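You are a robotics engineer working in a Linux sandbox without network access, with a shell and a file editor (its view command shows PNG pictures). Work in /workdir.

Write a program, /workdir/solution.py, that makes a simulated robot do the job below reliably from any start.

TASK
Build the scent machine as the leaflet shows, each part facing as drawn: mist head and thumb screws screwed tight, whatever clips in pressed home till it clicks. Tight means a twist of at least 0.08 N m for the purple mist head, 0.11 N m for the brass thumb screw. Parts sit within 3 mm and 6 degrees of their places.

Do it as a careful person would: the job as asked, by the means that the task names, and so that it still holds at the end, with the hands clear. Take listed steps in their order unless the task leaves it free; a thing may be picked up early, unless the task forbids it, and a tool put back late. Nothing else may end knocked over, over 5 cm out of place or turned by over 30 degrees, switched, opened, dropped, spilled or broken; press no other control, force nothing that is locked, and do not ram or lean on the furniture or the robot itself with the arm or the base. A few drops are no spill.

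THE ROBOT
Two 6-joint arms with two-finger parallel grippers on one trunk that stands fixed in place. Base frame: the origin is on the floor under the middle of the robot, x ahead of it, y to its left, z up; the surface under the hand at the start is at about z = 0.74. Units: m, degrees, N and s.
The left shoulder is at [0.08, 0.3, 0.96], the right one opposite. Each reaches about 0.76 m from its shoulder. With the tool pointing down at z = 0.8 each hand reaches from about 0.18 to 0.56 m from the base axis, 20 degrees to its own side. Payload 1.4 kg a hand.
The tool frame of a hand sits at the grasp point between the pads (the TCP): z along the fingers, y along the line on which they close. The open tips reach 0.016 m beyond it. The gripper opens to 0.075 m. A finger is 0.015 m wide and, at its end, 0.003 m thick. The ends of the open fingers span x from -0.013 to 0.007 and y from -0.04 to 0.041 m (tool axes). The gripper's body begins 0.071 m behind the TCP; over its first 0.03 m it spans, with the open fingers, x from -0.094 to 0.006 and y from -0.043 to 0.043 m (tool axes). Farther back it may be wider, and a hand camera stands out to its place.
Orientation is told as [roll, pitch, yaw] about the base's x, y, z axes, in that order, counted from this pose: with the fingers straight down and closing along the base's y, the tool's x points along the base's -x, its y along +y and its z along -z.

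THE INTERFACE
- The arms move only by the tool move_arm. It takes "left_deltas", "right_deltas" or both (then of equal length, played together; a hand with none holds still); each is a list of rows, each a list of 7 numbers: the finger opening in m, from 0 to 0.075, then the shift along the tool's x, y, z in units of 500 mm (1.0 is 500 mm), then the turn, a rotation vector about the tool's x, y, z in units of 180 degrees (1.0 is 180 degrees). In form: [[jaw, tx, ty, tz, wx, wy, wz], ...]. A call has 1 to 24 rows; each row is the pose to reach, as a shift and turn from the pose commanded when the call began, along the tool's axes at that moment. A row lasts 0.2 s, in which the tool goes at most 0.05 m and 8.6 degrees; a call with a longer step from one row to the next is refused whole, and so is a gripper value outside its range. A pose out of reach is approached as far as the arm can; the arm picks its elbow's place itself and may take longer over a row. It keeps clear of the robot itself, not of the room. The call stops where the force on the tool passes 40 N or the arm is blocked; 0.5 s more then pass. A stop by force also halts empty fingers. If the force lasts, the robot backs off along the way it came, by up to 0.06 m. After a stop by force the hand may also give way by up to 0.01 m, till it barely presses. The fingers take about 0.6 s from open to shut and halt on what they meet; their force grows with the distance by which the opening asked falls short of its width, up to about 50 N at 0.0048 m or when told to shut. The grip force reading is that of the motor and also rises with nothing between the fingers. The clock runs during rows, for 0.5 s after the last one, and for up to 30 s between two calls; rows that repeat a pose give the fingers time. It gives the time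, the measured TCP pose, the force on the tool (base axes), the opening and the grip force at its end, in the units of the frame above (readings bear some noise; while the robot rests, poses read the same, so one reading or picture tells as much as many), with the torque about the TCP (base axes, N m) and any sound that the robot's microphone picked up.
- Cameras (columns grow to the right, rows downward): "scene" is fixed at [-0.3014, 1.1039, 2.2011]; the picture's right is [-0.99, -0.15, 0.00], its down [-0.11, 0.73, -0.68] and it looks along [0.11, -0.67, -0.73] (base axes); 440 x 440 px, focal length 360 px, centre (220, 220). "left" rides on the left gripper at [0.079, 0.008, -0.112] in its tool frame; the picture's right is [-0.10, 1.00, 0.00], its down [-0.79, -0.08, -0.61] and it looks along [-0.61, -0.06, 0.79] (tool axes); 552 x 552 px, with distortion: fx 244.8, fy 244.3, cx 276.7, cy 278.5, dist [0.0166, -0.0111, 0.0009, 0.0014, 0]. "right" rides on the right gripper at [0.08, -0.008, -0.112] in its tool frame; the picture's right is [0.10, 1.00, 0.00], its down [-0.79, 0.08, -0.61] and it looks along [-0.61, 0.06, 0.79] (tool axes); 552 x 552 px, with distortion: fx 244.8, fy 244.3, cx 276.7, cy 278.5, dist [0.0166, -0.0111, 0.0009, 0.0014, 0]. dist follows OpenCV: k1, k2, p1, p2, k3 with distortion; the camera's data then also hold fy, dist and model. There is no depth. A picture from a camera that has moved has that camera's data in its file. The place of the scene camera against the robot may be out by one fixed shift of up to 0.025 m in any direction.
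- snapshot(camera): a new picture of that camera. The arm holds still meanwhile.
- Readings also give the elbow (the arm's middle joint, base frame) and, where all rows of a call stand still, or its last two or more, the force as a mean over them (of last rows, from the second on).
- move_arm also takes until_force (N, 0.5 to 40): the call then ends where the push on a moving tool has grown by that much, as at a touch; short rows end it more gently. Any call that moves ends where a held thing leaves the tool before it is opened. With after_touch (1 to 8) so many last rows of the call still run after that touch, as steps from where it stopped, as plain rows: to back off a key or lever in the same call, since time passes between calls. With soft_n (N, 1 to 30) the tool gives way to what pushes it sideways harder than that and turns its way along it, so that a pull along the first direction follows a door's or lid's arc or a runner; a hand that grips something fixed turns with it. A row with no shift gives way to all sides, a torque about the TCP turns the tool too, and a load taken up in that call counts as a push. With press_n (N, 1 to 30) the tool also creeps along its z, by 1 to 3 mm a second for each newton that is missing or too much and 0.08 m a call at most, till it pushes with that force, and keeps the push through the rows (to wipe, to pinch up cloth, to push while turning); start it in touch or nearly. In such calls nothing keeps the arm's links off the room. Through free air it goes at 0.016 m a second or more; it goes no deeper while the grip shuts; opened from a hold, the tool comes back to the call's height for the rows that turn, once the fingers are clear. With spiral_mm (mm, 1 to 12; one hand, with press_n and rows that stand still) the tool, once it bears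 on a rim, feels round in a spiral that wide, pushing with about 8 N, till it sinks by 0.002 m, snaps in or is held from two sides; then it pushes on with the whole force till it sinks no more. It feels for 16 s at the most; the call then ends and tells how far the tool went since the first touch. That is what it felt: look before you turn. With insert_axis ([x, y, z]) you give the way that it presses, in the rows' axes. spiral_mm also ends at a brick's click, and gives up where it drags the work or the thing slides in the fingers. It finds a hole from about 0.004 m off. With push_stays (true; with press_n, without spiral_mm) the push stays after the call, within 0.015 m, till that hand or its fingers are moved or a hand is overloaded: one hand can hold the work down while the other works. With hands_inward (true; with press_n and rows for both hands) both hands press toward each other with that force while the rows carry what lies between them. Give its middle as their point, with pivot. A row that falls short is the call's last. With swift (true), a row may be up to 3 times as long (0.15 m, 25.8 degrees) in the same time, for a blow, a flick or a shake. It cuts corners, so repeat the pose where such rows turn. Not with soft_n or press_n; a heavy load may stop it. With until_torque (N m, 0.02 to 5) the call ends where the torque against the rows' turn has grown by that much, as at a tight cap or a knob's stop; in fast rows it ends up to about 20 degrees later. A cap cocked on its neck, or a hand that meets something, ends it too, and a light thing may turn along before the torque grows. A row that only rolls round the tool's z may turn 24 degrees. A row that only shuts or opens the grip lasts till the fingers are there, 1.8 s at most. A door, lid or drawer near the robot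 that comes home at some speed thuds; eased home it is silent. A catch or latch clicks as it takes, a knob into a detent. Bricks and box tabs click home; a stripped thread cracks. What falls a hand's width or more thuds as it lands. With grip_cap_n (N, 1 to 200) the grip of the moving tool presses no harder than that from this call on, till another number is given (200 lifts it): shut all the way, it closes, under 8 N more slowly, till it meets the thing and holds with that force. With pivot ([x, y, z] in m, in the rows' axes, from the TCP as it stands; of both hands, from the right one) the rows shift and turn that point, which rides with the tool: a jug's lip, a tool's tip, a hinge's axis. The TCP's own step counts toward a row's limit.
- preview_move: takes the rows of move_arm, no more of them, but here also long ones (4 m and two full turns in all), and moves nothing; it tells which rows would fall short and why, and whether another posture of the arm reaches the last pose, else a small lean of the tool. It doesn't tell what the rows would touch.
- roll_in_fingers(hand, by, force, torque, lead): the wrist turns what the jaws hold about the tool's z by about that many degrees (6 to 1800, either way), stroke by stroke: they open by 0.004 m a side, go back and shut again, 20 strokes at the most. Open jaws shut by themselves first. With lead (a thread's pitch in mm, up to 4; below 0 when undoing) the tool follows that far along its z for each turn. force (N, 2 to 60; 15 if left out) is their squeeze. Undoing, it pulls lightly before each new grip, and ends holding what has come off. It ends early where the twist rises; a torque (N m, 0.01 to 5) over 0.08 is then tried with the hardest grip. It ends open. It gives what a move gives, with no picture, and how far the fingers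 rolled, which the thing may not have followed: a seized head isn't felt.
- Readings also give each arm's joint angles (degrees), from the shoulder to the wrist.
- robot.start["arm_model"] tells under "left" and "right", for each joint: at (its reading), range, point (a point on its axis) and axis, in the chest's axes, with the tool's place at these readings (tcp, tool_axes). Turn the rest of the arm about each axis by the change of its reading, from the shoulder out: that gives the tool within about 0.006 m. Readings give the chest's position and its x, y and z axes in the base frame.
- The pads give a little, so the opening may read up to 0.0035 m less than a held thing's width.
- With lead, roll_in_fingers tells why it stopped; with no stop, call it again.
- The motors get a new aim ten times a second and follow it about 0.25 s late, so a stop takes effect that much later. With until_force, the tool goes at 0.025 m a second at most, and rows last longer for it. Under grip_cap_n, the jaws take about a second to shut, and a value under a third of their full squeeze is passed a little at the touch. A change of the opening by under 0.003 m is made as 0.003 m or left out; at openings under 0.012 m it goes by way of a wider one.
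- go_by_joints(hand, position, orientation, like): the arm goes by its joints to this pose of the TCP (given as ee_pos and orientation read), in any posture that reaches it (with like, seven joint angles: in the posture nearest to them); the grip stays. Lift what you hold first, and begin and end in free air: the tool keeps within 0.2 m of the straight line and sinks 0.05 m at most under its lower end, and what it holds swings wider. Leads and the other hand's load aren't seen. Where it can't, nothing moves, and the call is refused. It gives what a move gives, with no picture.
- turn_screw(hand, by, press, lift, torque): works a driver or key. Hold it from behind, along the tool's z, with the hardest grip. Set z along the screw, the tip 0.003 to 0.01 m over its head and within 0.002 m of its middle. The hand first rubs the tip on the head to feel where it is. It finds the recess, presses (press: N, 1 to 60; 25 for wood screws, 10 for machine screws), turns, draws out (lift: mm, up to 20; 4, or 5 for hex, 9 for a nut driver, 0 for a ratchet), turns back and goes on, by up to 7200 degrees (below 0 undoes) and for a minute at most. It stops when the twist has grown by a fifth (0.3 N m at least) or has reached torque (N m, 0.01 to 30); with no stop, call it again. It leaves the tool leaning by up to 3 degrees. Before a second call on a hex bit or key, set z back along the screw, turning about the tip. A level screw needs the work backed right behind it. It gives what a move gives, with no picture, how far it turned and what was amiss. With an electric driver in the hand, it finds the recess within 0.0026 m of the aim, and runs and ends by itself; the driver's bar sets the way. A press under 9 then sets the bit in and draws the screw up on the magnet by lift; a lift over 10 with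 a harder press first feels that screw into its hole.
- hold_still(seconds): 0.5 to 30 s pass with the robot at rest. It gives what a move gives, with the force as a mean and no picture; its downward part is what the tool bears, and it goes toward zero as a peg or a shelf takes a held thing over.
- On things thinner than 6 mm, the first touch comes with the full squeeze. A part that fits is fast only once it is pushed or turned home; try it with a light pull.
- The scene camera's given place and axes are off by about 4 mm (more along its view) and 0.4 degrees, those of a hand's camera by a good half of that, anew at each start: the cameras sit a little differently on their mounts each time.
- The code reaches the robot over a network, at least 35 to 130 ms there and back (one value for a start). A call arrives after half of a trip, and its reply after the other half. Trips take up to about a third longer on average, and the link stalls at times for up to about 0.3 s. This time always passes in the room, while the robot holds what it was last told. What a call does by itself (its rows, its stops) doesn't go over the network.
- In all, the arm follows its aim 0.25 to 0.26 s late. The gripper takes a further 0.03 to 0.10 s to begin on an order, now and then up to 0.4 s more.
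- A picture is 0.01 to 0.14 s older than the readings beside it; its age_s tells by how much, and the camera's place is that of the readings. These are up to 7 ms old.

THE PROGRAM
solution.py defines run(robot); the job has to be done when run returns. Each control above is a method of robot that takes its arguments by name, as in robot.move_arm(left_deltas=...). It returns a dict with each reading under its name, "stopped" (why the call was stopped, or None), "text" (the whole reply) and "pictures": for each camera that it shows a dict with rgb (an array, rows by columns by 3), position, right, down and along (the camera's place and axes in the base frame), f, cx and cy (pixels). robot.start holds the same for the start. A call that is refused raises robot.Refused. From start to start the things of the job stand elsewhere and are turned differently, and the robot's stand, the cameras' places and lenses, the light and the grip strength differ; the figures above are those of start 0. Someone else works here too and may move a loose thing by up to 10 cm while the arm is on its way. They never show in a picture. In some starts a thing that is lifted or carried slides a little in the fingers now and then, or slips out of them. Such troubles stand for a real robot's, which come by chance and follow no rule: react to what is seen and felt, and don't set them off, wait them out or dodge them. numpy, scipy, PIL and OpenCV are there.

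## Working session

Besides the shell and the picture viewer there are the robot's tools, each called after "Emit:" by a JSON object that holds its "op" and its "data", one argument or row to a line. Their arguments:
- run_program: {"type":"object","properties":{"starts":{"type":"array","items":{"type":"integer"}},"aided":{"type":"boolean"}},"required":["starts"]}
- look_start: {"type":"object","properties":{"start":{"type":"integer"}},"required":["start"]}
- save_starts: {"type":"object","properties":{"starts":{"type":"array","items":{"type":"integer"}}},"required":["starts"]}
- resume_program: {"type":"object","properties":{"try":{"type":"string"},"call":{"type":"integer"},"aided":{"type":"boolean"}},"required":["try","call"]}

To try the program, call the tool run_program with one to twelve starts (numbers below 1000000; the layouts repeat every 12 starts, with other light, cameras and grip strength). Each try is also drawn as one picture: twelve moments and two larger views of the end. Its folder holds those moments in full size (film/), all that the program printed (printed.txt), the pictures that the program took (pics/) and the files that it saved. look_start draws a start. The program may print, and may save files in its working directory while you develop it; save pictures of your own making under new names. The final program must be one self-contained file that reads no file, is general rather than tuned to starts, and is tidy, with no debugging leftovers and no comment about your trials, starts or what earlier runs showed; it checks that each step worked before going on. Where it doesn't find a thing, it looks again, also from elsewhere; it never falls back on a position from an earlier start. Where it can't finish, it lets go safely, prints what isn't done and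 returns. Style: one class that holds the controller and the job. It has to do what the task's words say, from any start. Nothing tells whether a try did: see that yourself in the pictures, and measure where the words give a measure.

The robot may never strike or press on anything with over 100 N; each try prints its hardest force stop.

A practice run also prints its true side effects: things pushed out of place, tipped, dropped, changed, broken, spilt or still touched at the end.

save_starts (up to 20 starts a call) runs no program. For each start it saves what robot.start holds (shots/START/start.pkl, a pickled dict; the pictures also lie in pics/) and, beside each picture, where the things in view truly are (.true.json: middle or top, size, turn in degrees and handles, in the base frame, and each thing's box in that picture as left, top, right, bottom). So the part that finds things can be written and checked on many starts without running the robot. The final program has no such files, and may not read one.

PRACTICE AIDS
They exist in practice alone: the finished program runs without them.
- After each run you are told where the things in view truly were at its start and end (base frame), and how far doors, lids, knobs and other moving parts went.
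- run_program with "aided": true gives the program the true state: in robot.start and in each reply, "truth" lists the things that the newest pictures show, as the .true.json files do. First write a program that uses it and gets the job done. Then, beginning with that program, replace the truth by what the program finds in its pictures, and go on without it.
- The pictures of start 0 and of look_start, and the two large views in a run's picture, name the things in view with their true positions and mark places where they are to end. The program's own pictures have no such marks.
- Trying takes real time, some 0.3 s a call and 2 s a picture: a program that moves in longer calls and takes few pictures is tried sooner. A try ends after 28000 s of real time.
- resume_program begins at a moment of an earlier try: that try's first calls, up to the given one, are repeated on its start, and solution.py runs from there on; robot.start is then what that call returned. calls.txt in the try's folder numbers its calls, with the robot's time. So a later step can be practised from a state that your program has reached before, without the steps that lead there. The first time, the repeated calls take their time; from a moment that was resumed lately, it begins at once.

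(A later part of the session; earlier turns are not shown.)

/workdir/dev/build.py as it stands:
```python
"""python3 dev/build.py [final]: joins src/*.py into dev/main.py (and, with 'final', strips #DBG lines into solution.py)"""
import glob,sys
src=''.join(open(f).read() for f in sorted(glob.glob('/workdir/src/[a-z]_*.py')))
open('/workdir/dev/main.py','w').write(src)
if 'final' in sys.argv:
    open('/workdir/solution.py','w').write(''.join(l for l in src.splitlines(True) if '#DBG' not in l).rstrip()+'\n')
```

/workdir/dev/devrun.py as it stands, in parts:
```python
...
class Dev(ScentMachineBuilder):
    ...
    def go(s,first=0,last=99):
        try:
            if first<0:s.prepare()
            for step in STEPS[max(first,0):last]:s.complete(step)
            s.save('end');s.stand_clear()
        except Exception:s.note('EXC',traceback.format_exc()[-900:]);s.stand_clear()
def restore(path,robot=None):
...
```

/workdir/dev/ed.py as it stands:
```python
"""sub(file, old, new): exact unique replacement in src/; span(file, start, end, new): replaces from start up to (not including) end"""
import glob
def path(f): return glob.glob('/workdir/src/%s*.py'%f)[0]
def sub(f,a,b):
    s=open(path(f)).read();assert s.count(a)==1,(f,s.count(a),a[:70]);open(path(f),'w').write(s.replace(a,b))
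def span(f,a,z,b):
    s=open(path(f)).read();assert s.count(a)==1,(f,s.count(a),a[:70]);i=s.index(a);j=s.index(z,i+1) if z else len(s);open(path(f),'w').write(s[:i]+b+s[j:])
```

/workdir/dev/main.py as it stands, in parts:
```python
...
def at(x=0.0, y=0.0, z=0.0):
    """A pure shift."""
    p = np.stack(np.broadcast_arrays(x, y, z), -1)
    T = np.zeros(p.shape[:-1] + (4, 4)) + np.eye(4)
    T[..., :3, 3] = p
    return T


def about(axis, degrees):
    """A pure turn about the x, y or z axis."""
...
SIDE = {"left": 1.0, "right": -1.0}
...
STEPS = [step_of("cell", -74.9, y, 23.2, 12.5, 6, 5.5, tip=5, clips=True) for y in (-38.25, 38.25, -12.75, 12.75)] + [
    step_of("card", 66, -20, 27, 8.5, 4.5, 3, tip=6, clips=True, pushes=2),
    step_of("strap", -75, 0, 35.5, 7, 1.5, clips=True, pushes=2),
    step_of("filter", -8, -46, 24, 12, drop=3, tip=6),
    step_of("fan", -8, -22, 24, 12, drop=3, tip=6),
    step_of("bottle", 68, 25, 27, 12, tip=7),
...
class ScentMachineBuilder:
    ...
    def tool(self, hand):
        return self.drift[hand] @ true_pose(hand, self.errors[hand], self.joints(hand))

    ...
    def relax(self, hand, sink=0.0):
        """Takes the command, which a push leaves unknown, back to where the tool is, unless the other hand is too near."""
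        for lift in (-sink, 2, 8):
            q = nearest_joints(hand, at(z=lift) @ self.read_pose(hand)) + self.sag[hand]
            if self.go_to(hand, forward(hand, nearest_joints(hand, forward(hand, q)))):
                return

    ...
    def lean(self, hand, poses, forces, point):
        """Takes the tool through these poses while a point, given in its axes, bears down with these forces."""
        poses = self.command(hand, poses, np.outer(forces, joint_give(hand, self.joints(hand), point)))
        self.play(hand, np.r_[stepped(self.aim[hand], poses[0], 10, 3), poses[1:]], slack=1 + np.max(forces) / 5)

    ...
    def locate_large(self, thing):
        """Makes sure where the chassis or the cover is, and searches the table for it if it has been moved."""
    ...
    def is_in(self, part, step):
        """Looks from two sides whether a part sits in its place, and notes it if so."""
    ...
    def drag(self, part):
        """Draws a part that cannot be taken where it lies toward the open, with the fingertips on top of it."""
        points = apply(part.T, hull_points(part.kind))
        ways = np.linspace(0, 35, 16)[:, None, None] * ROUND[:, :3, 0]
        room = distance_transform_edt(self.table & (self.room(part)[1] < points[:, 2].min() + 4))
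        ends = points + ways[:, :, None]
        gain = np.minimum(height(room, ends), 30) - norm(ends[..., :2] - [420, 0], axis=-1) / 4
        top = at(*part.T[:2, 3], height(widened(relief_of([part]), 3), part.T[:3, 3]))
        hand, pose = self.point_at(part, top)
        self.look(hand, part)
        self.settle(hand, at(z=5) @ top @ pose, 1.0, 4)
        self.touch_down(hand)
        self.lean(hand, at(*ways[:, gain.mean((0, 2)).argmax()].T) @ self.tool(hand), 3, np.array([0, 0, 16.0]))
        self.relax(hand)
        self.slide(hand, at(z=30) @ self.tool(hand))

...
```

```bash
cd /workdir; sed -n 1367,1600p runs/048_start78/log.txt | grep -v "settled\|anchor\|snap\|move_arm\|vote\|spot" | cut -c1-200; sed -n 1500,1514p runs/048_start78/log.txt | cut -c1-150
```

```text
  CHECKPOINT s10 call 740 clock 1184 real 1046 cpu 156
  STEP 10 tube
  examine tube [(0.97, 0.8, ([-0.03, -0.05, -0.09, -0.19,  0.39,  0.7 ])), (0.98, 0.8, ([ -0.07,  -0.07,  -0.  ,  -0.81,   0.47, 131.38]))]
  plan tube 1.14  right [] 14.00 [ 2.09  0.   20.87] tilts 19.79 20.00 z 47.00 [5.2, 21.8, 1.1, 20.0]
  before tube 0.54 0.53 [-0.03 -0.14  0.05  0.03 -0.03 -0.34]
  rose 25 20.02
  held tube 0.52 0.52 [ 2.48  0.41 -0.17 -0.92  5.08  0.41]
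  register 5 0.77 1357.55 [ 0.47 -0.1   1.75  0.42 -0.12  0.13]
  held tube 0.68 0.59 [ 2.2   0.37  0.02 -1.19  4.67  0.53]
  register 1 0.75 1224.00 [ 0.29 -0.54 -0.59  0.02  0.03 -0.12]
  held tube 0.77 0.68 [ 3.    0.34 -0.73 -1.49  6.18  0.71]
  register 1 0.76 1217.91 [-0.88  0.6   0.22 -0.    0.07  0.14]
  held tube 0.77 0.68 [ 2.73  0.37 -0.47 -1.63  5.98  0.77]
  TRUE(ch) tube [65.48 26.86 79.  ] yaw 166 tilt 6.0
  bear 7 [-0.72 -0.29 -1.25 -0.02  0.26 -0.01]
  lift [-0.56  0.54 36.38]
  lift [-1.56 -0.69 35.53]
#771 t1240 go_by_joints r {} F[-2.7, -2.6, 1.5] w12.5 g39 
#772 t1241 go_by_joints r {} F[0.9, -0.2, -0.3] w12.5 g39 
  lift [ 0.3  -0.27 38.64]
  rose 19.86 13.10
  register 4 0.74 1175.05 [ 0.94 -0.58  0.64  0.01 -0.07  0.01]
  held tube 0.73 0.66 [ 3.22  0.27 -0.93 -0.84  6.97  0.4 ]
  register 1 0.75 1141.96 [-0.94  0.54 -1.17  0.01  0.09  0.05]
  held tube 0.72 0.63 [ 3.27  0.23 -0.96 -1.04  7.2   0.52]
  register 1 0.76 1194.68 [ 0.3  -0.06  1.   -0.04 -0.02 -0.07]
  held tube 0.68 0.61 [ 2.9   0.28 -0.59 -1.33  6.81  0.69] slid 0.78 0.68 [-0.71  0.41  2.42 -1.34 -1.71  0.62]
  TRUE(ch) tube [66.5  27.84 78.  ] yaw 165 tilt 7.0
  bear 7 [-1.52 -0.29 -1.84 -0.01  0.27  0.09]
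  lift [-0.83 -1.23 35.37]
  lift [-2.16 -2.08 34.93]
#792 t1276 go_by_joints r {} F[-2.0, -1.4, 1.1] w12.5 g38 
#793 t1277 go_by_joints r {} F[0.5, 1.0, 0.2] w12.5 g39 
  lift [-0.43 -1.5  37.65]
  rose 20.85 15.34
  register 4 0.72 1172.40 [ 0.2   0.49  0.21  0.06 -0.08  0.1 ]
  held tube 0.62 0.55 [ 3.54 -0.1  -1.3  -0.16  7.55  0.12]
  register 1 0.76 1136.94 [-0.73 -0.31 -1.34 -0.09  0.21 -0.05]
  held tube 0.67 0.59 [ 3.97 -0.16 -1.77 -0.32  7.91  0.2 ]
  register 1 0.74 1222.24 [ 0.54  0.21  1.53  0.17 -0.14  0.1 ]
  held tube 0.70 0.62 [ 4.28 -0.22 -2.22 -0.39  7.93  0.22]
  TRUE(ch) tube [66.04 28.71 78.  ] yaw 164 tilt 8.0
  bear 7 [-0.53 -0.7  -0.93 -0.15  0.27 -0.05]
  lift [ 0.59 -0.56 36.28]
  lift [ 7.95  3.15 30.4 ]
#812 t1299 go_by_joints r {} F[-0.4, -0.3, -0.4] w12.5 g39 
  bear 7 [-1.95 -1.18 -1.84 -0.31  0.67  0.05]
  lift [ 7.93  3.95 25.69]
  lift [11.97  5.78 13.07]
#817 t1318 go_by_joints r {} F[-5.5, -4.6, 0.5] w12.5 g39 
#818 t1319 go_by_joints r {} F[0.8, -1.0, 0.3] w12.5 g39 
  register 3 0.72 901.58 [ 0.73 -1.36  2.04  0.6   0.02 -0.12]
  register 3 0.62 650.26 [-0.25  0.84  1.32  0.29 -0.15  0.03]
  is_in tube 0.32 0.34 [-0.34 -0.24 -0.67 -0.12  0.58  0.  ]
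  TROUBLE the tube does not sit in its place 
#825 t1328 go_by_joints l {} F[0.9, -0.2, -0.5] w74.9 g0 
#826 t1329 go_by_joints r {} F[0.4, 0.6, 0.3] w74.9 g0 
  register 3 0.62 694.37 [ 1.57 -1.93  1.56  0.3  -0.05 -0.33]
  register 3 0.56 896.38 [-1.47 -0.97  2.74  0.41  0.17  0.43]
  is_in tube 0.34 0.32 [ -3.9    0.62   2.98  -7.34 -16.63   0.  ]
  TRUE(ch) tube [-26.43  73.97   5.  ] yaw -93 tilt 84.0
  examine tube [(0.34, 0.31, ([ 1.14,  3.77,  0.14, -3.94, -2.12, -0.86]))]
  examine tube [(0.1, 0.1, ([-1.67, -1.5 ,  2.11, -0.33, -1.13,  2.08]))]
  examine tube [(0.3, 0.27, ([ 3.25, -3.5 ,  0.08, -1.34,  1.53, -1.08])), (0.63, 0.58, ([  -6.69,  -23.44,    1.58,  -51.4 ,    5.76, -119.74]))]
  plan tube inf bold left [] 14.00 [ 1.5  0.  17.5] tilts 88.33 180.00 z 35.00 [inf, inf, inf, inf]
  TROUBLE there is no way to take the tube 
#848 t1380 go_by_joints l {} F[0.0, -0.7, -0.4] w74.9 g0 
#851 t1383 go_by_joints r {} F[0.3, 0.2, 1.0] w74.9 g0 
#820 t1322 move_arm r {'right_deltas': 5} F[5.7, 4.3, -1.0] w21.7 g0 
#821 t1324 move_arm r {'right_deltas': 6} F[2.0, 1.3, -0.3] w74.9 g0 
  snap #822 right
  register 3 0.72 901.58 [ 0.73 -1.36  2.04  0.6   0.02 -0.12]
#823 t1327 move_arm r {'right_deltas': 13} F[-1.0, -0.9, -0.1] w74.9 g0 
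  snap #824 right
  register 3 0.62 650.26 [-0.25  0.84  1.32  0.29 -0.15  0.03]
  is_in tube 0.32 0.34 [-0.34 -0.24 -0.67 -0.12  0.58  0.  ]
  TROUBLE the tube does not sit in its place 
#825 t1328 go_by_joints l {} F[0.9, -0.2, -0.5] w74.9 g0 
#826 t1329 go_by_joints r {} F[0.4, 0.6, 0.3] w74.9 g0 
#827 t1330 move_arm r {'right_deltas': 2} F[0.7, 0.1, 0.6] w74.9 g0 
#828 t1332 move_arm r {'right_deltas': 5} F[3.4, 5.8, -0.7] w74.9 g0 
#829 t1333 move_arm r {'right_deltas': 3} F[-2.0, -1.0, 0.3] w74.9 g0 
  snap #830 right
```

```bash
cd /workdir; cp solution.py /tmp/sol_dev.py; cat > solution.py <<'E'
import sys;sys.path.insert(0,'/workdir/dev')
from devrun import *
def run(robot):
    b=restore('/workdir/runs/048_start78/ck_s10.pkl',robot);b.robot.n=824
    b.reading=robot.start;b.jaw={h:75. for h in SIDE};b.parked={'left':True,'right':False}
    for h in SIDE:b.relax(h)
    p=[p for p in b.parts if p.kind=='tube'][0];p.T=b.chassis.T@at(-26.4,74,5)@about('y',-84)
    b.locate_large(b.chassis)
    b.go(10,11)
E
```

```text
(no output)
```

Emit:
{"op": "resume_program", "data": {
  "try": "048_start78",
  "call": 824,
  "aided": true
}}

```text
start 78: the program ran to its end; ended at 1571 s after 118 calls; force stops 0; side effects: none; picture: runs/049_start78/film.png
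truly, at the start (base frame, m): scent machine chassis middle [0.52, 0.075, 0.784], turned 175.0 degrees; black fan middle [0.413, -0.368, 0.76], turned 175.0 degrees; yellow air filter middle [0.453, -0.225, 0.768], turned -90.0 degrees; air pump middle [0.593, -0.132, 0.771], turned 96.0 degrees; square oil bottle middle [0.637, -0.323, 0.769], turned -56.0 degrees; white suction tube middle [0.562, -0.183, 0.769], turned 133.0 degrees; white cover middle [0.622, 0.385, 0.794], turned -90.0 degrees; blue cell middle [0.395, 0.401, 0.747], turned 104.0 degrees; blue cell middle [0.467, 0.302, 0.753], turned 89.0 degrees; blue cell middle [0.465, 0.413, 0.753], turned 43.0 degrees; blue cell middle [0.386, 0.533, 0.747], turned 24.0 degrees; red cell strap middle [0.488, 0.236, 0.745], turned 88.0 degrees; green circuit card middle [0.392, -0.082, 0.744], turned -141.0 degrees; orange air bridge middle [0.65, -0.261, 0.753], turned 173.0 degrees; purple mist head middle [0.514, -0.179, 0.761], turned -34.0 degrees; brass thumb screw middle [0.696, -0.083, 0.752], turned 30.0 degrees
truly, at the end (base frame, m): scent machine chassis middle [0.444, 0.116, 0.784], turned -88.0 degrees; black fan middle [0.422, 0.123, 0.764], turned -88.0 degrees; yellow air filter middle [0.398, 0.123, 0.764], turned -89.0 degrees; square oil bottle middle [0.471, 0.048, 0.767], turned 2.0 degrees; white suction tube middle [0.471, 0.048, 0.775], turned 168.0 degrees; white cover middle [0.622, 0.385, 0.794], turned -90.0 degrees; blue cell middle [0.429, 0.19, 0.763], turned -89.0 degrees; blue cell middle [0.404, 0.19, 0.763], turned -89.0 degrees; red cell strap middle [0.442, 0.191, 0.776], turned -89.0 degrees; green circuit card middle [0.421, 0.049, 0.766], turned -88.0 degrees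; orange air bridge middle [0.65, -0.261, 0.753], turned 173.0 degrees; purple mist head middle [0.516, -0.181, 0.761], turned -47.0 degrees; brass thumb screw middle [0.696, -0.083, 0.752], turned 30.0 degrees; brass thumb screw middle [0.399, -0.219, 0.752], turned -164.0 degrees; machine parts board middle [0.553, 0.385, 0.745], turned -90.0 degrees; machine fittings board middle [0.553, -0.225, 0.763], turned -90.0 degrees
```

```bash
cd /workdir; grep -v "settled\|anchor\|snap\|move_arm\|vote\|spot" runs/049_start78/log.txt | cut -c1-200
```

```text
#825 t1328 go_by_joints l {} F[0.0, -0.2, -0.5] w74.9 g0 
#826 t1329 go_by_joints r {} F[-0.1, 0.3, -0.8] w74.9 g0 
  large chassis (0.6989809458540674, ([ 2.15, -1.24,  0.62, -0.06, -0.19,  0.01]))
  CHECKPOINT s10 call 831 clock 1340 real 7 cpu 3
  STEP 10 tube
  by machine 0.73 [-0.75  0.49  0.56 -0.12  0.01  0.24]
  by machine 0.71 [-0.1   0.3   0.82 -0.1   0.13  0.62]
  examine tube [(0.85, 0.84, ([ 2.05,  0.48,  0.93,  4.05,  0.35, -1.56]))]
  plan tube inf bold left [] 14.00 [ 1.5  0.  17.5] tilts 100.05 180.00 z 35.00 [inf, inf, inf, inf]
  by machine 0.79 [-1.99 -0.07  0.69  0.    0.27  0.43]
#843 t1369 go_by_joints l {} F[6.7, -1.1, -1.7] w0.0 g0 
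  TROUBLE there was no way to take the tube 
#845 t1371 go_by_joints l {} F[-1.1, -0.9, 0.1] w0.0 g0 
#848 t1375 go_by_joints r {} F[0.6, -0.1, -0.6] w74.9 g0 
  by machine 0.73 [-2.68  1.07 -0.05 -0.11  0.03  0.14]
  by machine 0.78 [-0.55  0.52  0.28 -0.2  -0.06  0.22]
  examine tube [(0.3, 0.3, ([-4.79,  4.4 , -1.45, -4.81, -0.12,  2.37])), (0.3, 0.29, ([-12.22,  21.43,  20.27,  75.66, -29.54, -32.27]))]
  examine tube [(0.44, 0.45, ([ 4.4 ,  3.69, -0.65,  0.15,  2.15,  5.01]))]
  by machine 0.79 [-0.49  1.26  1.64  0.06 -0.08  0.36]
  by machine 0.69 [-0.1  -3.11 -0.2   0.08  0.05  0.58]
  examine tube [(0.98, 0.85, ([ 1.39,  1.29,  0.23,  0.59, -0.29,  0.67])), (0.95, 0.84, ([   1.54,    0.12,   -0.88,  -53.17, -141.88,  -21.52]))]
  plan tube 12.55 bold left 1 5.60 [-13.    0.  -12.5] tilts 9.05 90.00 z 35.00 [inf, 21.6, inf, inf, 12.6, 18.7]
  by machine 0.71 [-1.16 -2.   -0.19 -0.05 -0.1   0.11]
  before tube 0.99 0.76 [-0.05 -0.13 -0.17  1.02 -0.44 -1.19]
  rose 25 17.62
  held tube 1.30 0.80 0.85 0.53 [ 0.19  0.15  0.13 -0.05 -0.1   0.33]
  held tube 4 12 1.06 0.77 [ 2.29  0.02  1.75 -0.04 -1.12  0.27]
  held tube 4 12 1.12 0.77 [  1.51   0.25  -1.77  -0.35 -16.93  -0.93]
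  held tube 1.30 0.80 0.89 0.55 [ 0.17  0.12  0.12 -0.   -0.14  0.39]
  held tube 4 1.50 1.14 0.83 [ 2.31  0.    1.76 -0.08 -0.98  0.31]
  HELD tube slid 1.14 [ 2.31  0.    1.76 -0.08 -0.98  0.31]
  handover 1.07 [460.  50. 150.] [ 0.   -0.87 -0.5 ] [ 0.53  0.57 -0.62] 14.00
  held tube 1.30 0.80 1.31 0.90 [ 0.    0.05 -0.04 -0.08  0.49 -0.06]
  held tube 4 12 1.32 0.90 [ 0.12  0.08 -0.21 -0.17  0.88 -0.05]
  HELD tube  1.31 [ 0.    0.05 -0.04 -0.08  0.49 -0.06]
  before tube 0.91 0.65 [ 0.04  5.66  0.25 -0.54 -1.29 -0.81]
  held tube 1.30 0.80 0.33 0.34 [ 1.1   0.32  0.69 -0.35  0.72  0.08]
  held tube 4 12 0.63 0.52 [-1.22  1.25 -1.96 -2.42 11.97  1.48]
  held tube 4 12 0.65 0.49 [  3.87   1.5    2.04  -3.65 -10.77   0.71]
  held tube 1.30 0.80 0.46 0.45 [ 1.11  0.47  0.73 -0.88  1.92  0.26]
  held tube 4 1.50 0.67 0.61 [ 1.96  1.42  1.04 -2.96  5.68  1.27]
  HELD tube slid 0.67 [ 1.96  1.42  1.04 -2.96  5.68  1.27]
  register 5 0.69 1368.19 [-2.1   1.45  1.16  0.3  -0.15  0.24]
  held tube 1.30 0.80 0.65 0.52 [-0.06 -0.25  0.01 -0.03  0.04  0.04]
  held tube 4 12 0.74 0.59 [-0.95 -0.3  -0.01 -0.41 -6.67  0.13]
  HELD tube  0.65 [-0.06 -0.25  0.01 -0.03  0.04  0.04]
  register 1 0.71 1365.26 [ 0.34 -0.1  -0.18  0.03  0.05  0.02]
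  held tube 1.30 0.80 0.67 0.55 [ 0.16 -0.16 -0.07 -0.11  0.46  0.05]
  held tube 4 12 0.69 0.56 [ 0.58 -0.21 -0.64 -0.21  0.57  0.13]
  held tube 1.30 0.80 0.69 0.55 [ 0.13 -0.22 -0.1  -0.16  0.36  0.12]
  HELD tube  0.69 [ 0.13 -0.22 -0.1  -0.16  0.36  0.12]
  register 1 0.72 1385.96 [ 0.56 -0.7   0.74  0.14 -0.04 -0.17]
  held tube 1.30 0.80 0.75 0.63 [ 0.05 -0.23 -0.01 -0.13  0.16  0.1 ]
  held tube 4 12 0.88 0.76 [-0.96 -0.26  0.06 -0.45 -6.76  0.09]
  held tube 4 12 0.84 0.71 [-0.95 -0.26 -0.02 -0.48 -6.77  0.1 ]
  held tube 1.30 0.80 0.72 0.59 [-0.01 -0.22 -0.03 -0.2   0.12  0.14]
  held tube 4 1.50 0.82 0.68 [ 0.35 -0.29 -0.98 -0.24 -4.35  0.42]
  HELD tube  0.72 [-0.01 -0.22 -0.03 -0.2   0.12  0.14]
  TRUE(ch) tube [69.8  21.58 81.  ] yaw -98 tilt 6.0
  bear 7 [-0.9   0.12 -0.96  0.1   0.31 -0.07]
  lift [ 1.11 -0.62  8.32]
  lift [-0.47  0.66  8.14]
#932 t1556 go_by_joints r {} F[-2.5, -1.9, 3.0] w12.5 g41 
  held tube 1.30 2.50 0.69 0.60 [ 0.16 -0.33  0.04  0.28  1.54 -0.08]
  held tube 4 12 0.70 0.61 [ 0.33 -0.39 -0.06  0.44  1.9  -0.07]
  in line tube [ 2.23  0.57 10.07  3.94 -2.03  0.43]
#934 t1557 go_by_joints r {} F[-0.7, -0.6, 2.3] w12.5 g41 
  register 3 0.66 883.18 [-0.64  0.5   2.23  0.31 -0.17  0.  ]
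  register 3 0.69 967.43 [ 0.81 -0.88  1.54  0.56  0.02  0.1 ]
  is_in tube 0.88 0.71 [ 0.13 -0.35 -0.08  1.42 -0.56  0.  ]
  TRUE(ch) tube [68.9  24.61 35.  ] yaw -104 tilt 0.0
  DONE 10 tube
  CHECKPOINT end call 940 clock 1565 real 194 cpu 67
```

```bash
cd /workdir/dev; python3 - <<'E'
from ed import *
sub('r','''        self.lean(hand, at(*ways[:, gain.mean((0, 2)).argmax()].T) @ self.tool(hand), 3, np.array([0, 0, 16.0]))
''','''        way = at(*ways[:, gain.mean((0, 2)).argmax()].T)
        self.lean(hand, way @ self.tool(hand), 3, np.array([0, 0, 16.0]))
        part.T = way[-3] @ part.T
''')
E
cd ..; python3 dev/build.py; sed -n 1245,1380p runs/048_start70/log.txt | grep -v "settled\|anchor\|move_arm\|vote\|spot" | cut -c1-200
```

```text
  CHECKPOINT s7 call 674 clock 1168 real 1058 cpu 149
  STEP 7 fan
  snap #676 right
  snap #678 right
  examine fan [(0.93, 0.82, ([ 0.68, -0.48, -0.42, -0.15, -0.56,  0.13])), (0.93, 0.81, ([   0.71,   -0.47,   -0.49,    0.39,   -0.39, -179.87]))]
  plan fan 0.60  right [] 12 [-1.5  0.  20. ] tilts 0.43 0.00 z 24.00 [inf, inf, 0.6, 20.0]
  snap #680 right
  before fan 0.87 0.67 [-1.11  1.17 -0.72  0.18  0.25  0.43]
  rose 25 20.02
  snap #686 right
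  held fan 0.96 0.81 [-1.59  0.43 -0.46 -0.31  0.28 -0.56]
  snap #688 right
  register 5 0.65 1082.85 [-0.31 -0.67  1.53  0.3   0.03  0.11]
  held fan 1.10 0.87 [-1.6   0.17 -0.42 -0.25  0.21 -0.59]
  snap #690 right
  register 1 0.72 1028.95 [ 0.71 -0.21 -0.19  0.04  0.05 -0.1 ]
  snap #692 right
  held fan 0.68 0.62 [-1.66 -0.15 -0.37 -0.27  0.28 -0.01] slid 0.86 0.67 [ 5.41 -1.41 -0.35  0.58 13.03 -1.13]
  snap #699 right
  register 1 0.73 896.95 [-0.07  0.29 -0.49 -0.11 -0.01  0.07]
  snap #701 right
  held fan 0.65 0.53 [ 1.1   0.   -1.66  0.35  1.49 -0.6 ] slid 0.74 0.56 [ 3.68 -0.11 -0.47  0.44  3.81 -0.76]
  TRUE(ch) fan [-13. -22.  45.] yaw 178 tilt 15.0
  lift [0.77 1.19 5.15]
#713 t1218 go_by_joints r {} F[-0.6, -0.7, 0.0] w11.3 g36 
  snap #717 right
  register 3 0.73 1006.87 [-0.24 -0.68  1.43  0.37  0.13 -0.01]
  snap #719 right
  register 3 0.69 1472.74 [ 0.31  0.48  1.61  0.44 -0.11 -0.09]
  is_in fan 0.75 0.66 [ 0.91  2.8   4.83 24.1  -0.74 -1.07]
  TRUE(ch) fan [-10. -22.  30.] yaw 179 tilt 24.0
  TROUBLE the fan does not sit in its place 
#720 t1228 go_by_joints l {} F[0.2, 0.1, 0.5] w75.1 g0 
#721 t1229 go_by_joints r {} F[-0.1, 1.1, 0.0] w74.7 g0 
  snap #725 right
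  register 3 0.71 1446.57 [ 0.33 -0.82  0.94  0.46 -0.   -0.16]
  snap #727 right
  register 3 0.76 1002.52 [-0.38  0.43  1.14  0.34  0.09  0.19]
  is_in fan 0.72 0.68 [ 0.65  2.66  4.9  23.99  0.12 -1.73]
  TRUE(ch) fan [-10. -22.  30.] yaw 179 tilt 24.0
  snap #729 right
  snap #731 right
  examine fan [(0.44, 0.44, ([ 0.46,  3.78,  1.14,  1.73, -0.53,  0.61])), (0.38, 0.21, ([ -5.16,  -6.26,   7.72, -23.17,   5.47, -27.73]))]
  snap #733 right
  snap #735 right
  examine fan [(0.36, 0.28, ([ 1.79, -4.55, -1.84, -3.63, -0.06, -0.49])), (0.69, 0.4, ([-15.7 ,  -2.53,  12.85,   0.52,  68.92, 165.24]))]
  plan fan 0.72  right [] 12 [-1.5  0.  20. ] tilts 0.56 0.00 z 24.00 [1.5, 20.2, 0.7, 20.0]
  snap #737 right
  before fan 0.88 0.76 [-6.2  -0.09 -0.25  1.16  0.72 -0.2 ]
  TROUBLE the fingers shut to 0 mm on the fan 
#743 t1267 go_by_joints l {} F[0.0, 0.3, 0.7] w75.1 g0 
#744 t1268 go_by_joints r {} F[0.5, -0.3, 0.1] w0.0 g22 
```

```bash
cd /workdir; cat > solution.py <<'E'
import sys;sys.path.insert(0,'/workdir/dev')
from devrun import *
def run(robot):
    b=restore('/workdir/runs/048_start70/ck_s7.pkl',robot);b.robot.n=719
    b.reading=robot.start;b.jaw={h:75. for h in SIDE};b.parked={'left':True,'right':False}
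    for h in SIDE:b.relax(h)
    p=[p for p in b.parts if p.kind=='fan'][0];p.T=b.chassis.T@at(-10,-22,29)@about('y',24)
    b.is_in(p,STEPS[7])
    b.go(7,8)
E
```

```text
(no output)
```

Emit:
{"op": "resume_program", "data": {
  "try": "048_start70",
  "call": 719,
  "aided": true
}}

```text
start 70: the program ran to its end; ended at 1319 s after 58 calls; force stops 0; side effects: none; picture: runs/050_start70/film.png
truly, at the start (base frame, m): scent machine chassis middle [0.566, -0.055, 0.784], turned -6.0 degrees; black fan middle [0.451, -0.322, 0.766], turned 74.0 degrees; yellow air filter middle [0.403, -0.375, 0.768], turned -90.0 degrees; air pump middle [0.443, -0.374, 0.771], turned 125.0 degrees; square oil bottle middle [0.538, -0.33, 0.769], turned -90.0 degrees; white suction tube middle [0.649, -0.228, 0.763], turned 72.0 degrees; white cover middle [0.572, 0.235, 0.794], turned -90.0 degrees; blue cell middle [0.343, 0.294, 0.752], turned 147.0 degrees; blue cell middle [0.422, 0.252, 0.753], turned -147.0 degrees; blue cell middle [0.43, 0.378, 0.747], turned 1.0 degrees; blue cell middle [0.478, 0.318, 0.756], turned -90.0 degrees; red cell strap middle [0.467, 0.18, 0.751], turned 0.0 degrees; green circuit card middle [0.345, -0.269, 0.745], turned 75.0 degrees; purple mist head middle [0.625, -0.475, 0.761], turned 51.0 degrees; brass thumb screw middle [0.624, -0.339, 0.758], turned 33.0 degrees; brass thumb screw middle [0.356, -0.496, 0.752], turned 110.0 degrees
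truly, at the end (base frame, m): scent machine chassis middle [0.393, -0.091, 0.784], turned -90.0 degrees; black fan middle [0.371, -0.084, 0.764], turned 90.0 degrees; yellow air filter middle [0.347, -0.083, 0.764], turned -91.0 degrees; air pump middle [0.443, -0.376, 0.771], turned 126.0 degrees; square oil bottle middle [0.538, -0.331, 0.769], turned -90.0 degrees; white suction tube middle [0.649, -0.228, 0.763], turned 72.0 degrees; white cover middle [0.572, 0.235, 0.794], turned -90.0 degrees; blue cell middle [0.38, -0.016, 0.763], turned -90.0 degrees; blue cell middle [0.431, -0.016, 0.763], turned -90.0 degrees; blue cell middle [0.406, -0.016, 0.763], turned -90.0 degrees; blue cell middle [0.355, -0.016, 0.763], turned -90.0 degrees; red cell strap middle [0.393, -0.016, 0.776], turned 90.0 degrees; green circuit card middle [0.369, -0.158, 0.767], turned -90.0 degrees; orange air bridge middle [0.56, -0.434, 0.753], turned 178.0 degrees; purple mist head middle [0.625, -0.475, 0.761], turned 51.0 degrees; brass thumb screw middle [0.624, -0.34, 0.758], turned 33.0 degrees
```

```bash
cd /workdir; grep -v "settled\|anchor\|snap\|move_arm\|vote\|spot\|  held" runs/050_start70/log.txt | cut -c1-200 | head -90
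```

```text
#720 t1227 go_by_joints l {} F[0.0, 0.5, -0.5] w75.1 g0 
#721 t1228 go_by_joints r {} F[-1.0, 0.8, -0.4] w74.7 g0 
  register 3 0.70 1464.14 [ 0.02 -0.02  1.21  0.51 -0.06  0.04]
  register 3 0.76 1046.50 [ 0.38 -1.06  1.2   0.28  0.07 -0.  ]
  is_in fan 0.79 0.70 [ 0.7   2.61  4.95 23.84 -0.01 -1.83]
  TRUE(ch) fan [-10. -22.  30.] yaw 179 tilt 24.0
  CHECKPOINT s7 call 725 clock 1234 real 5 cpu 2
  STEP 7 fan
  by machine 0.69 [-0.96  1.16  0.73 -0.14 -0.04  0.02]
  by machine 0.75 [-0.03  2.03  1.56  0.17 -0.1  -0.2 ]
  examine fan [(0.81, 0.71, ([ 0.01,  0.2 , -0.27,  0.24,  0.18,  0.6 ])), (0.45, 0.24, ([ -7.83,  -6.39,   5.79, -19.99,   6.69, -19.81]))]
  plan fan 2.19  right [] 12 [-1.5  0.  20. ] tilts 24.07 0.00 z 24.00 [4.3, 21.4, 2.2, 21.3]
  by machine 0.72 [ 0.61  1.01 -0.51  0.22  0.16  0.12]
  before fan 0.93 0.77 [-1.24  1.16 -0.72  0.31  0.47  0.63]
  rose 25 21.68
  HELD fan  0.77 [-2.33 -0.06  0.52  0.25 -0.57 -0.35]
  register 5 0.65 1107.63 [-0.49  0.67  1.52  0.29 -0.03  0.17]
  HELD fan  0.98 [-2.81 -0.45  1.    1.02  0.13  0.67]
  register 1 0.67 1046.74 [ 0.32 -0.37 -0.34  0.13  0.12 -0.22]
  HELD fan  0.81 [-2.9  -0.26  1.24  0.83  0.42  0.39]
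  register 1 0.70 1027.13 [ 0.12  0.24  0.23 -0.02 -0.02 -0.03]
  HELD fan  0.77 [-2.94 -0.29  1.36 -0.07  0.48  0.09]
  TRUE(ch) fan [ -6. -21.  44.] yaw -180 tilt 0.0
  lift [-0.54  0.71  8.72]
  lift [-0.54  0.71  8.72]
  lift [-0.41 -0.79 11.01]
  dip 1 [ 0.59  2.49  8.94  5.86 -0.35  0.15]
  slid [0.4  3.12 8.73 6.34 0.35 0.21]
  slid [ 1.02 -0.57  8.26  8.11 -0.15  0.14]
  slid [-1.3  -0.68 -0.39  1.01  0.59  0.02]
#765 t1300 go_by_joints r {} F[0.6, 0.9, -0.7] w11.2 g46 
  lift [-0.03 -0.1  -0.91]
  in line fan [-0.03 -0.1  -0.91  1.3   0.39  0.02]
#769 t1304 go_by_joints r {} F[1.0, 1.2, 0.7] w11.2 g46 
  register 3 0.70 1345.93 [-0.24 -0.06  0.98  0.61  0.12 -0.06]
  register 3 0.66 1617.45 [ 0.52  0.77  1.52  0.47 -0.19  0.2 ]
  is_in fan 0.82 0.68 [ 0.18 -0.08 -0.49  0.18 -0.48 -0.11]
  TRUE(ch) fan [ -7. -22.  24.] yaw -180 tilt 0.0
  DONE 7 fan
  CHECKPOINT end call 775 clock 1314 real 57 cpu 7
```

```bash
cd /workdir; cp /tmp/sol_dev.py solution.py; rm -rf src_051; cp -r src src_051; df -h /workdir | tail -1
```

```text
/dev/vda        252G   11G   71G  13% /
```

Emit:
{"op": "run_program", "data": {
  "starts": [75,77,79,81,82,83,84,85,86],
  "aided": true
}}

```text
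start 75: the program ran to its end; ended at 2054 s after 1087 calls; force stops 1, the hardest at 40 N; side effects: sm base is still touched; picture: runs/051_start75/film.png
truly, at the start (base frame, m): scent machine chassis middle [0.537, -0.105, 0.784], turned 161.0 degrees; black fan middle [0.662, -0.349, 0.746], turned -56.0 degrees; yellow air filter middle [0.396, -0.413, 0.768], turned -89.0 degrees; square oil bottle middle [0.563, -0.358, 0.769], turned 97.0 degrees; white suction tube middle [0.379, -0.536, 0.769], turned 54.0 degrees; white cover middle [0.572, 0.185, 0.794], turned -90.0 degrees; blue cell middle [0.447, 0.219, 0.753], turned 13.0 degrees; blue cell middle [0.381, 0.219, 0.756], turned 96.0 degrees; blue cell middle [0.398, 0.351, 0.747], turned 167.0 degrees; blue cell middle [0.478, 0.268, 0.756], turned -90.0 degrees; red cell strap middle [0.467, 0.13, 0.751], turned 0.0 degrees; green circuit card middle [0.496, -0.32, 0.75], turned 71.0 degrees; orange air bridge middle [0.578, -0.502, 0.753], turned 88.0 degrees; purple mist head middle [0.517, -0.433, 0.761], turned -5.0 degrees; brass thumb screw middle [0.369, -0.355, 0.758], turned -166.0 degrees; silver nozzle middle [0.345, 0.084, 0.749], turned -158.0 degrees
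truly, at the end (base frame, m): scent machine chassis middle [0.296, 0.37, 0.998], turned -73.0 degrees; black fan middle [0.662, -0.349, 0.746], turned -56.0 degrees; yellow air filter middle [0.396, -0.413, 0.768], turned -89.0 degrees; air pump middle [0.661, -0.455, 0.765], turned 24.0 degrees; white suction tube middle [0.379, -0.536, 0.769], turned 54.0 degrees; white cover middle [0.607, 0.174, 0.794], turned -92.0 degrees; blue cell middle [0.308, 0.453, 0.975], turned -71.0 degrees; blue cell middle [0.235, 0.43, 0.981], turned -72.0 degrees; blue cell middle [0.259, 0.438, 0.979], turned -74.0 degrees; blue cell middle [0.535, 0.234, 0.753], turned -93.0 degrees; red cell strap middle [0.495, 0.119, 0.751], turned -1.0 degrees; green circuit card middle [0.496, -0.32, 0.75], turned 71.0 degrees; orange air bridge middle [0.578, -0.502, 0.753], turned 88.0 degrees; purple mist head middle [0.517, -0.433, 0.761], turned -5.0 degrees; brass thumb screw middle [0.369, -0.355, 0.758], turned -166.0 degrees; silver nozzle middle [0.345, 0.084, 0.749], turned -158.0 degrees

start 77: the program ran to its end; ended at 3000 s after 1841 calls; force stops 0; side effects: none; picture: runs/051_start77/film.png
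truly, at the start (base frame, m): scent machine chassis middle [0.604, -0.113, 0.784], turned -119.0 degrees; black fan middle [0.563, -0.44, 0.766], turned -47.0 degrees; yellow air filter middle [0.44, -0.427, 0.768], turned -90.0 degrees; air pump middle [0.712, -0.397, 0.765], turned -30.0 degrees; square oil bottle middle [0.556, -0.516, 0.769], turned -12.0 degrees; white suction tube middle [0.604, -0.409, 0.769], turned -67.0 degrees; white cover middle [0.622, 0.185, 0.794], turned -90.0 degrees; blue cell middle [0.519, 0.247, 0.758], turned 119.0 degrees; blue cell middle [0.4, 0.329, 0.747], turned 175.0 degrees; blue cell middle [0.46, 0.046, 0.754], turned -84.0 degrees; blue cell middle [0.393, 0.175, 0.752], turned -153.0 degrees; red cell strap middle [0.517, 0.13, 0.751], turned 0.0 degrees; green circuit card middle [0.524, -0.383, 0.75], turned 167.0 degrees; orange air bridge middle [0.55, -0.343, 0.753], turned -5.0 degrees; purple mist head middle [0.41, -0.239, 0.755], turned 88.0 degrees; brass thumb screw middle [0.624, -0.474, 0.758], turned -48.0 degrees
truly, at the end (base frame, m): scent machine chassis middle [0.437, -0.079, 0.784], turned -91.0 degrees; white cover middle [0.436, -0.079, 0.791], turned -91.0 degrees; purple mist head middle [0.46, -0.146, 0.805], turned 33.0 degrees; brass thumb screw middle [0.386, -0.174, 0.819], turned 35.0 degrees; brass thumb screw middle [0.485, -0.046, 0.819], turned -92.0 degrees; silver nozzle middle [0.46, -0.145, 0.829], turned -134.0 degrees; black timer wheel middle [0.389, -0.123, 0.827], turned 172.0 degrees; machine fittings board middle [0.54, -0.428, 0.763], turned -90.0 degrees

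start 79: the program ran to its end; ended at 2801 s after 1675 calls; force stops 0; side effects: none; picture: runs/051_start79/film.png
truly, at the start (base frame, m): scent machine chassis middle [0.536, -0.005, 0.784], turned -30.0 degrees; black fan middle [0.612, -0.446, 0.766], turned -31.0 degrees; yellow air filter middle [0.482, -0.342, 0.768], turned -88.0 degrees; air pump middle [0.692, -0.396, 0.771], turned -61.0 degrees; square oil bottle middle [0.622, -0.238, 0.769], turned -156.0 degrees; white suction tube middle [0.404, -0.195, 0.763], turned -110.0 degrees; white cover middle [0.622, 0.285, 0.794], turned -90.0 degrees; blue cell middle [0.47, 0.402, 0.758], turned 136.0 degrees; blue cell middle [0.438, 0.316, 0.755], turned 161.0 degrees; blue cell middle [0.448, 0.121, 0.747], turned 0.0 degrees; blue cell middle [0.528, 0.368, 0.756], turned -90.0 degrees; red cell strap middle [0.517, 0.23, 0.751], turned 0.0 degrees; green circuit card middle [0.534, -0.181, 0.744], turned 4.0 degrees; orange air bridge middle [0.557, -0.287, 0.753], turned 35.0 degrees; purple mist head middle [0.605, -0.348, 0.761], turned 152.0 degrees; brass thumb screw middle [0.704, -0.175, 0.752], turned 98.0 degrees
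truly, at the end (base frame, m): scent machine chassis middle [0.438, 0.017, 0.784], turned -89.0 degrees; white cover middle [0.438, 0.017, 0.791], turned -89.0 degrees; brass thumb screw middle [0.391, -0.079, 0.819], turned 120.0 degrees; brass thumb screw middle [0.485, 0.052, 0.819], turned 157.0 degrees; silver nozzle middle [0.463, -0.051, 0.829], turned -142.0 degrees; black timer wheel middle [0.391, -0.028, 0.827], turned 32.0 degrees; machine parts board middle [0.553, 0.285, 0.745], turned -90.0 degrees; machine fittings board middle [0.582, -0.338, 0.763], turned -88.0 degrees

start 81: the program ran to its end; ended at 2391 s after 1399 calls; force stops 1, the hardest at 40 N; side effects: none; picture: runs/051_start81/film.png
truly, at the start (base frame, m): scent machine chassis middle [0.532, -0.069, 0.784], turned 109.0 degrees; black fan middle [0.639, -0.338, 0.766], turned -105.0 degrees; yellow air filter middle [0.453, -0.375, 0.768], turned -90.0 degrees; air pump middle [0.709, -0.322, 0.765], turned -132.0 degrees; square oil bottle middle [0.499, -0.34, 0.769], turned -159.0 degrees; white cover middle [0.622, 0.235, 0.794], turned -90.0 degrees; blue cell middle [0.396, 0.297, 0.753], turned -176.0 degrees; blue cell middle [0.471, 0.349, 0.758], turned -90.0 degrees; blue cell middle [0.456, 0.251, 0.753], turned -18.0 degrees; blue cell middle [0.489, 0.074, 0.747], turned -179.0 degrees; red cell strap middle [0.519, 0.199, 0.751], turned 166.0 degrees; green circuit card middle [0.703, -0.407, 0.746], turned 90.0 degrees; orange air bridge middle [0.578, -0.381, 0.753], turned -35.0 degrees; purple mist head middle [0.61, -0.466, 0.761], turned -133.0 degrees; brass thumb screw middle [0.398, -0.253, 0.752], turned 115.0 degrees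; brass thumb screw middle [0.411, -0.457, 0.752], turned 54.0 degrees
truly, at the end (base frame, m): scent machine chassis middle [0.442, -0.171, 0.789], turned 169.0 degrees; black fan middle [0.635, -0.351, 0.766], turned -103.0 degrees; yellow air filter middle [0.45, -0.394, 0.768], turned -88.0 degrees; air pump middle [0.797, -0.356, 0.765], turned -134.0 degrees; square oil bottle middle [0.496, -0.356, 0.769], turned -157.0 degrees; white suction tube middle [0.487, -0.277, 0.752], turned 170.0 degrees; white cover middle [0.622, 0.235, 0.794], turned -90.0 degrees; blue cell middle [0.517, -0.175, 0.767], turned 168.0 degrees; blue cell middle [0.522, -0.15, 0.765], turned 169.0 degrees; blue cell middle [0.507, -0.225, 0.771], turned 169.0 degrees; blue cell middle [0.512, -0.2, 0.769], turned 170.0 degrees; red cell strap middle [0.519, 0.199, 0.751], turned 166.0 degrees; green circuit card middle [0.585, -0.277, 0.75], turned 163.0 degrees; orange air bridge middle [0.575, -0.395, 0.753], turned -33.0 degrees; purple mist head middle [0.613, -0.476, 0.761], turned 50.0 degrees; brass thumb screw middle [0.392, -0.269, 0.752], turned 8.0 degrees

start 82: the program ran to its end; ended at 2462 s after 1516 calls; force stops 0; side effects: none; picture: runs/051_start82/film.png
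truly, at the start (base frame, m): scent machine chassis middle [0.566, -0.055, 0.784], turned -6.0 degrees; black fan middle [0.451, -0.322, 0.766], turned 74.0 degrees; square oil bottle middle [0.538, -0.33, 0.769], turned -90.0 degrees; white suction tube middle [0.649, -0.228, 0.763], turned 72.0 degrees; white cover middle [0.572, 0.235, 0.794], turned -90.0 degrees; blue cell middle [0.343, 0.294, 0.752], turned 147.0 degrees; blue cell middle [0.422, 0.252, 0.753], turned -147.0 degrees; blue cell middle [0.43, 0.378, 0.747], turned 1.0 degrees; blue cell middle [0.478, 0.318, 0.756], turned -90.0 degrees; red cell strap middle [0.467, 0.18, 0.751], turned 0.0 degrees; green circuit card middle [0.345, -0.269, 0.745], turned 75.0 degrees; orange air bridge middle [0.56, -0.433, 0.753], turned 177.0 degrees; purple mist head middle [0.625, -0.475, 0.761], turned 51.0 degrees; brass thumb screw middle [0.624, -0.339, 0.758], turned 33.0 degrees; brass thumb screw middle [0.356, -0.496, 0.752], turned 110.0 degrees; silver nozzle middle [0.41, 0.09, 0.749], turned -70.0 degrees
truly, at the end (base frame, m): scent machine chassis middle [0.406, -0.076, 0.784], turned -91.0 degrees; white cover middle [0.406, -0.076, 0.791], turned -91.0 degrees; brass thumb screw middle [0.455, -0.043, 0.819], turned 178.0 degrees; brass thumb screw middle [0.356, -0.171, 0.819], turned 83.0 degrees; silver nozzle middle [0.429, -0.145, 0.829], turned -107.0 degrees; black timer wheel middle [0.358, -0.12, 0.827], turned -56.0 degrees; machine fittings board middle [0.503, -0.376, 0.763], turned -90.0 degrees

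start 83: the program ran to its end; ended at 2689 s after 1666 calls; force stops 0; side effects: none; picture: runs/051_start83/film.png
truly, at the start (base frame, m): scent machine chassis middle [0.587, 0.073, 0.784], turned -116.0 degrees; black fan middle [0.572, -0.387, 0.746], turned 6.0 degrees; yellow air filter middle [0.453, -0.225, 0.768], turned -90.0 degrees; air pump middle [0.597, -0.138, 0.771], turned -80.0 degrees; square oil bottle middle [0.657, -0.304, 0.769], turned 72.0 degrees; white suction tube middle [0.415, -0.221, 0.773], turned 169.0 degrees; white cover middle [0.622, 0.385, 0.794], turned -90.0 degrees; blue cell middle [0.521, 0.528, 0.747], turned 10.0 degrees; blue cell middle [0.452, 0.288, 0.753], turned -99.0 degrees; blue cell middle [0.565, 0.235, 0.747], turned 177.0 degrees; blue cell middle [0.419, 0.553, 0.747], turned -140.0 degrees; red cell strap middle [0.517, 0.33, 0.751], turned 0.0 degrees; green circuit card middle [0.551, -0.119, 0.75], turned -41.0 degrees; orange air bridge middle [0.509, -0.166, 0.753], turned -104.0 degrees; purple mist head middle [0.479, -0.303, 0.761], turned 25.0 degrees; brass thumb screw middle [0.462, -0.371, 0.752], turned 155.0 degrees
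truly, at the end (base frame, m): scent machine chassis middle [0.429, 0.039, 0.784], turned -88.0 degrees; white cover middle [0.43, 0.039, 0.791], turned -88.0 degrees; brass thumb screw middle [0.384, -0.058, 0.819], turned -121.0 degrees; brass thumb screw middle [0.476, 0.074, 0.819], turned 14.0 degrees; silver nozzle middle [0.457, -0.028, 0.828], turned 44.0 degrees; black timer wheel middle [0.384, -0.007, 0.827], turned -154.0 degrees; machine parts board middle [0.556, 0.377, 0.745], turned -89.0 degrees

start 84: the program ran to its end; ended at 2386 s after 1421 calls; force stops 0; side effects: none; picture: runs/051_start84/film.png
truly, at the start (base frame, m): scent machine chassis middle [0.51, -0.123, 0.784], turned 97.0 degrees; black fan middle [0.524, -0.287, 0.76], turned 25.0 degrees; yellow air filter middle [0.412, -0.449, 0.768], turned -90.0 degrees; air pump middle [0.628, -0.402, 0.771], turned -40.0 degrees; square oil bottle middle [0.567, -0.437, 0.769], turned 28.0 degrees; white suction tube middle [0.493, -0.483, 0.763], turned -118.0 degrees; white cover middle [0.572, 0.185, 0.794], turned -90.0 degrees; blue cell middle [0.343, 0.3, 0.747], turned -69.0 degrees; blue cell middle [0.42, 0.18, 0.753], turned 40.0 degrees; blue cell middle [0.448, 0.268, 0.756], turned -90.0 degrees; blue cell middle [0.428, 0.103, 0.753], turned 107.0 degrees; red cell strap middle [0.467, 0.13, 0.751], turned 0.0 degrees; green circuit card middle [0.361, -0.555, 0.746], turned -77.0 degrees; orange air bridge middle [0.46, -0.416, 0.753], turned 100.0 degrees; purple mist head middle [0.592, -0.338, 0.761], turned -168.0 degrees; brass thumb screw middle [0.641, -0.508, 0.758], turned 83.0 degrees
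truly, at the end (base frame, m): scent machine chassis middle [0.393, -0.095, 0.784], turned -92.0 degrees; white cover middle [0.392, -0.095, 0.791], turned -92.0 degrees; brass thumb screw middle [0.442, -0.063, 0.819], turned 165.0 degrees; brass thumb screw middle [0.341, -0.189, 0.819], turned 150.0 degrees; silver nozzle middle [0.415, -0.165, 0.829], turned -160.0 degrees; black timer wheel middle [0.344, -0.138, 0.827], turned -87.0 degrees; machine fittings board middle [0.512, -0.45, 0.763], turned -90.0 degrees; machine parts board middle [0.504, 0.185, 0.745], turned -90.0 degrees

start 85: the program ran to its end; ended at 2644 s after 1683 calls; force stops 0; side effects: none; picture: runs/051_start85/film.png
truly, at the start (base frame, m): scent machine chassis middle [0.575, -0.077, 0.784], turned 43.0 degrees; black fan middle [0.544, -0.309, 0.766], turned -104.0 degrees; air pump middle [0.395, -0.315, 0.765], turned 93.0 degrees; square oil bottle middle [0.48, -0.448, 0.769], turned 180.0 degrees; white suction tube middle [0.67, -0.288, 0.769], turned -111.0 degrees; white cover middle [0.622, 0.235, 0.794], turned -90.0 degrees; blue cell middle [0.404, 0.299, 0.755], turned 14.0 degrees; blue cell middle [0.46, 0.052, 0.747], turned 35.0 degrees; blue cell middle [0.384, 0.195, 0.747], turned 25.0 degrees; blue cell middle [0.499, 0.335, 0.758], turned -4.0 degrees; red cell strap middle [0.517, 0.18, 0.751], turned 0.0 degrees; green circuit card middle [0.54, -0.519, 0.745], turned 175.0 degrees; orange air bridge middle [0.494, -0.279, 0.753], turned 55.0 degrees; purple mist head middle [0.605, -0.406, 0.761], turned -170.0 degrees; brass thumb screw middle [0.423, -0.495, 0.758], turned 59.0 degrees; brass thumb screw middle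 [0.666, -0.446, 0.758], turned -125.0 degrees
truly, at the end (base frame, m): scent machine chassis middle [0.434, -0.079, 0.784], turned -90.0 degrees; white cover middle [0.434, -0.079, 0.791], turned -90.0 degrees; brass thumb screw middle [0.387, -0.175, 0.819], turned -23.0 degrees; brass thumb screw middle [0.482, -0.045, 0.819], turned -179.0 degrees; silver nozzle middle [0.459, -0.147, 0.829], turned 142.0 degrees; black timer wheel middle [0.388, -0.124, 0.827], turned 12.0 degrees; machine fittings board middle [0.553, -0.375, 0.763], turned -90.0 degrees

start 86: the program ran to its end; ended at 2529 s after 1524 calls; force stops 0; side effects: none; picture: runs/051_start86/film.png
truly, at the start (base frame, m): scent machine chassis middle [0.586, 0.016, 0.784], turned -174.0 degrees; black fan middle [0.573, -0.178, 0.766], turned -137.0 degrees; yellow air filter middle [0.453, -0.275, 0.768], turned -90.0 degrees; air pump middle [0.5, -0.233, 0.771], turned 98.0 degrees; square oil bottle middle [0.573, -0.339, 0.769], turned -124.0 degrees; white suction tube middle [0.62, -0.176, 0.751], turned -6.0 degrees; white cover middle [0.622, 0.335, 0.794], turned -90.0 degrees; blue cell middle [0.449, 0.295, 0.753], turned 59.0 degrees; blue cell middle [0.522, 0.483, 0.747], turned 9.0 degrees; blue cell middle [0.612, 0.492, 0.747], turned -5.0 degrees; blue cell middle [0.434, 0.435, 0.758], turned 67.0 degrees; red cell strap middle [0.517, 0.28, 0.751], turned 0.0 degrees; green circuit card middle [0.41, -0.137, 0.747], turned -69.0 degrees; orange air bridge middle [0.512, -0.121, 0.747], turned 3.0 degrees; purple mist head middle [0.711, -0.27, 0.755], turned -100.0 degrees; brass thumb screw middle [0.396, -0.312, 0.752], turned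 52.0 degrees
truly, at the end (base frame, m): scent machine chassis middle [0.436, 0.043, 0.784], turned -89.0 degrees; white cover middle [0.436, 0.042, 0.791], turned -89.0 degrees; brass thumb screw middle [0.39, -0.054, 0.819], turned 165.0 degrees; brass thumb screw middle [0.484, 0.077, 0.819], turned 165.0 degrees; silver nozzle middle [0.463, -0.025, 0.828], turned -96.0 degrees; black timer wheel middle [0.39, -0.003, 0.827], turned 59.0 degrees; machine parts board middle [0.553, 0.335, 0.745], turned -90.0 degrees; machine fittings board middle [0.553, -0.275, 0.763], turned -90.0 degrees
```

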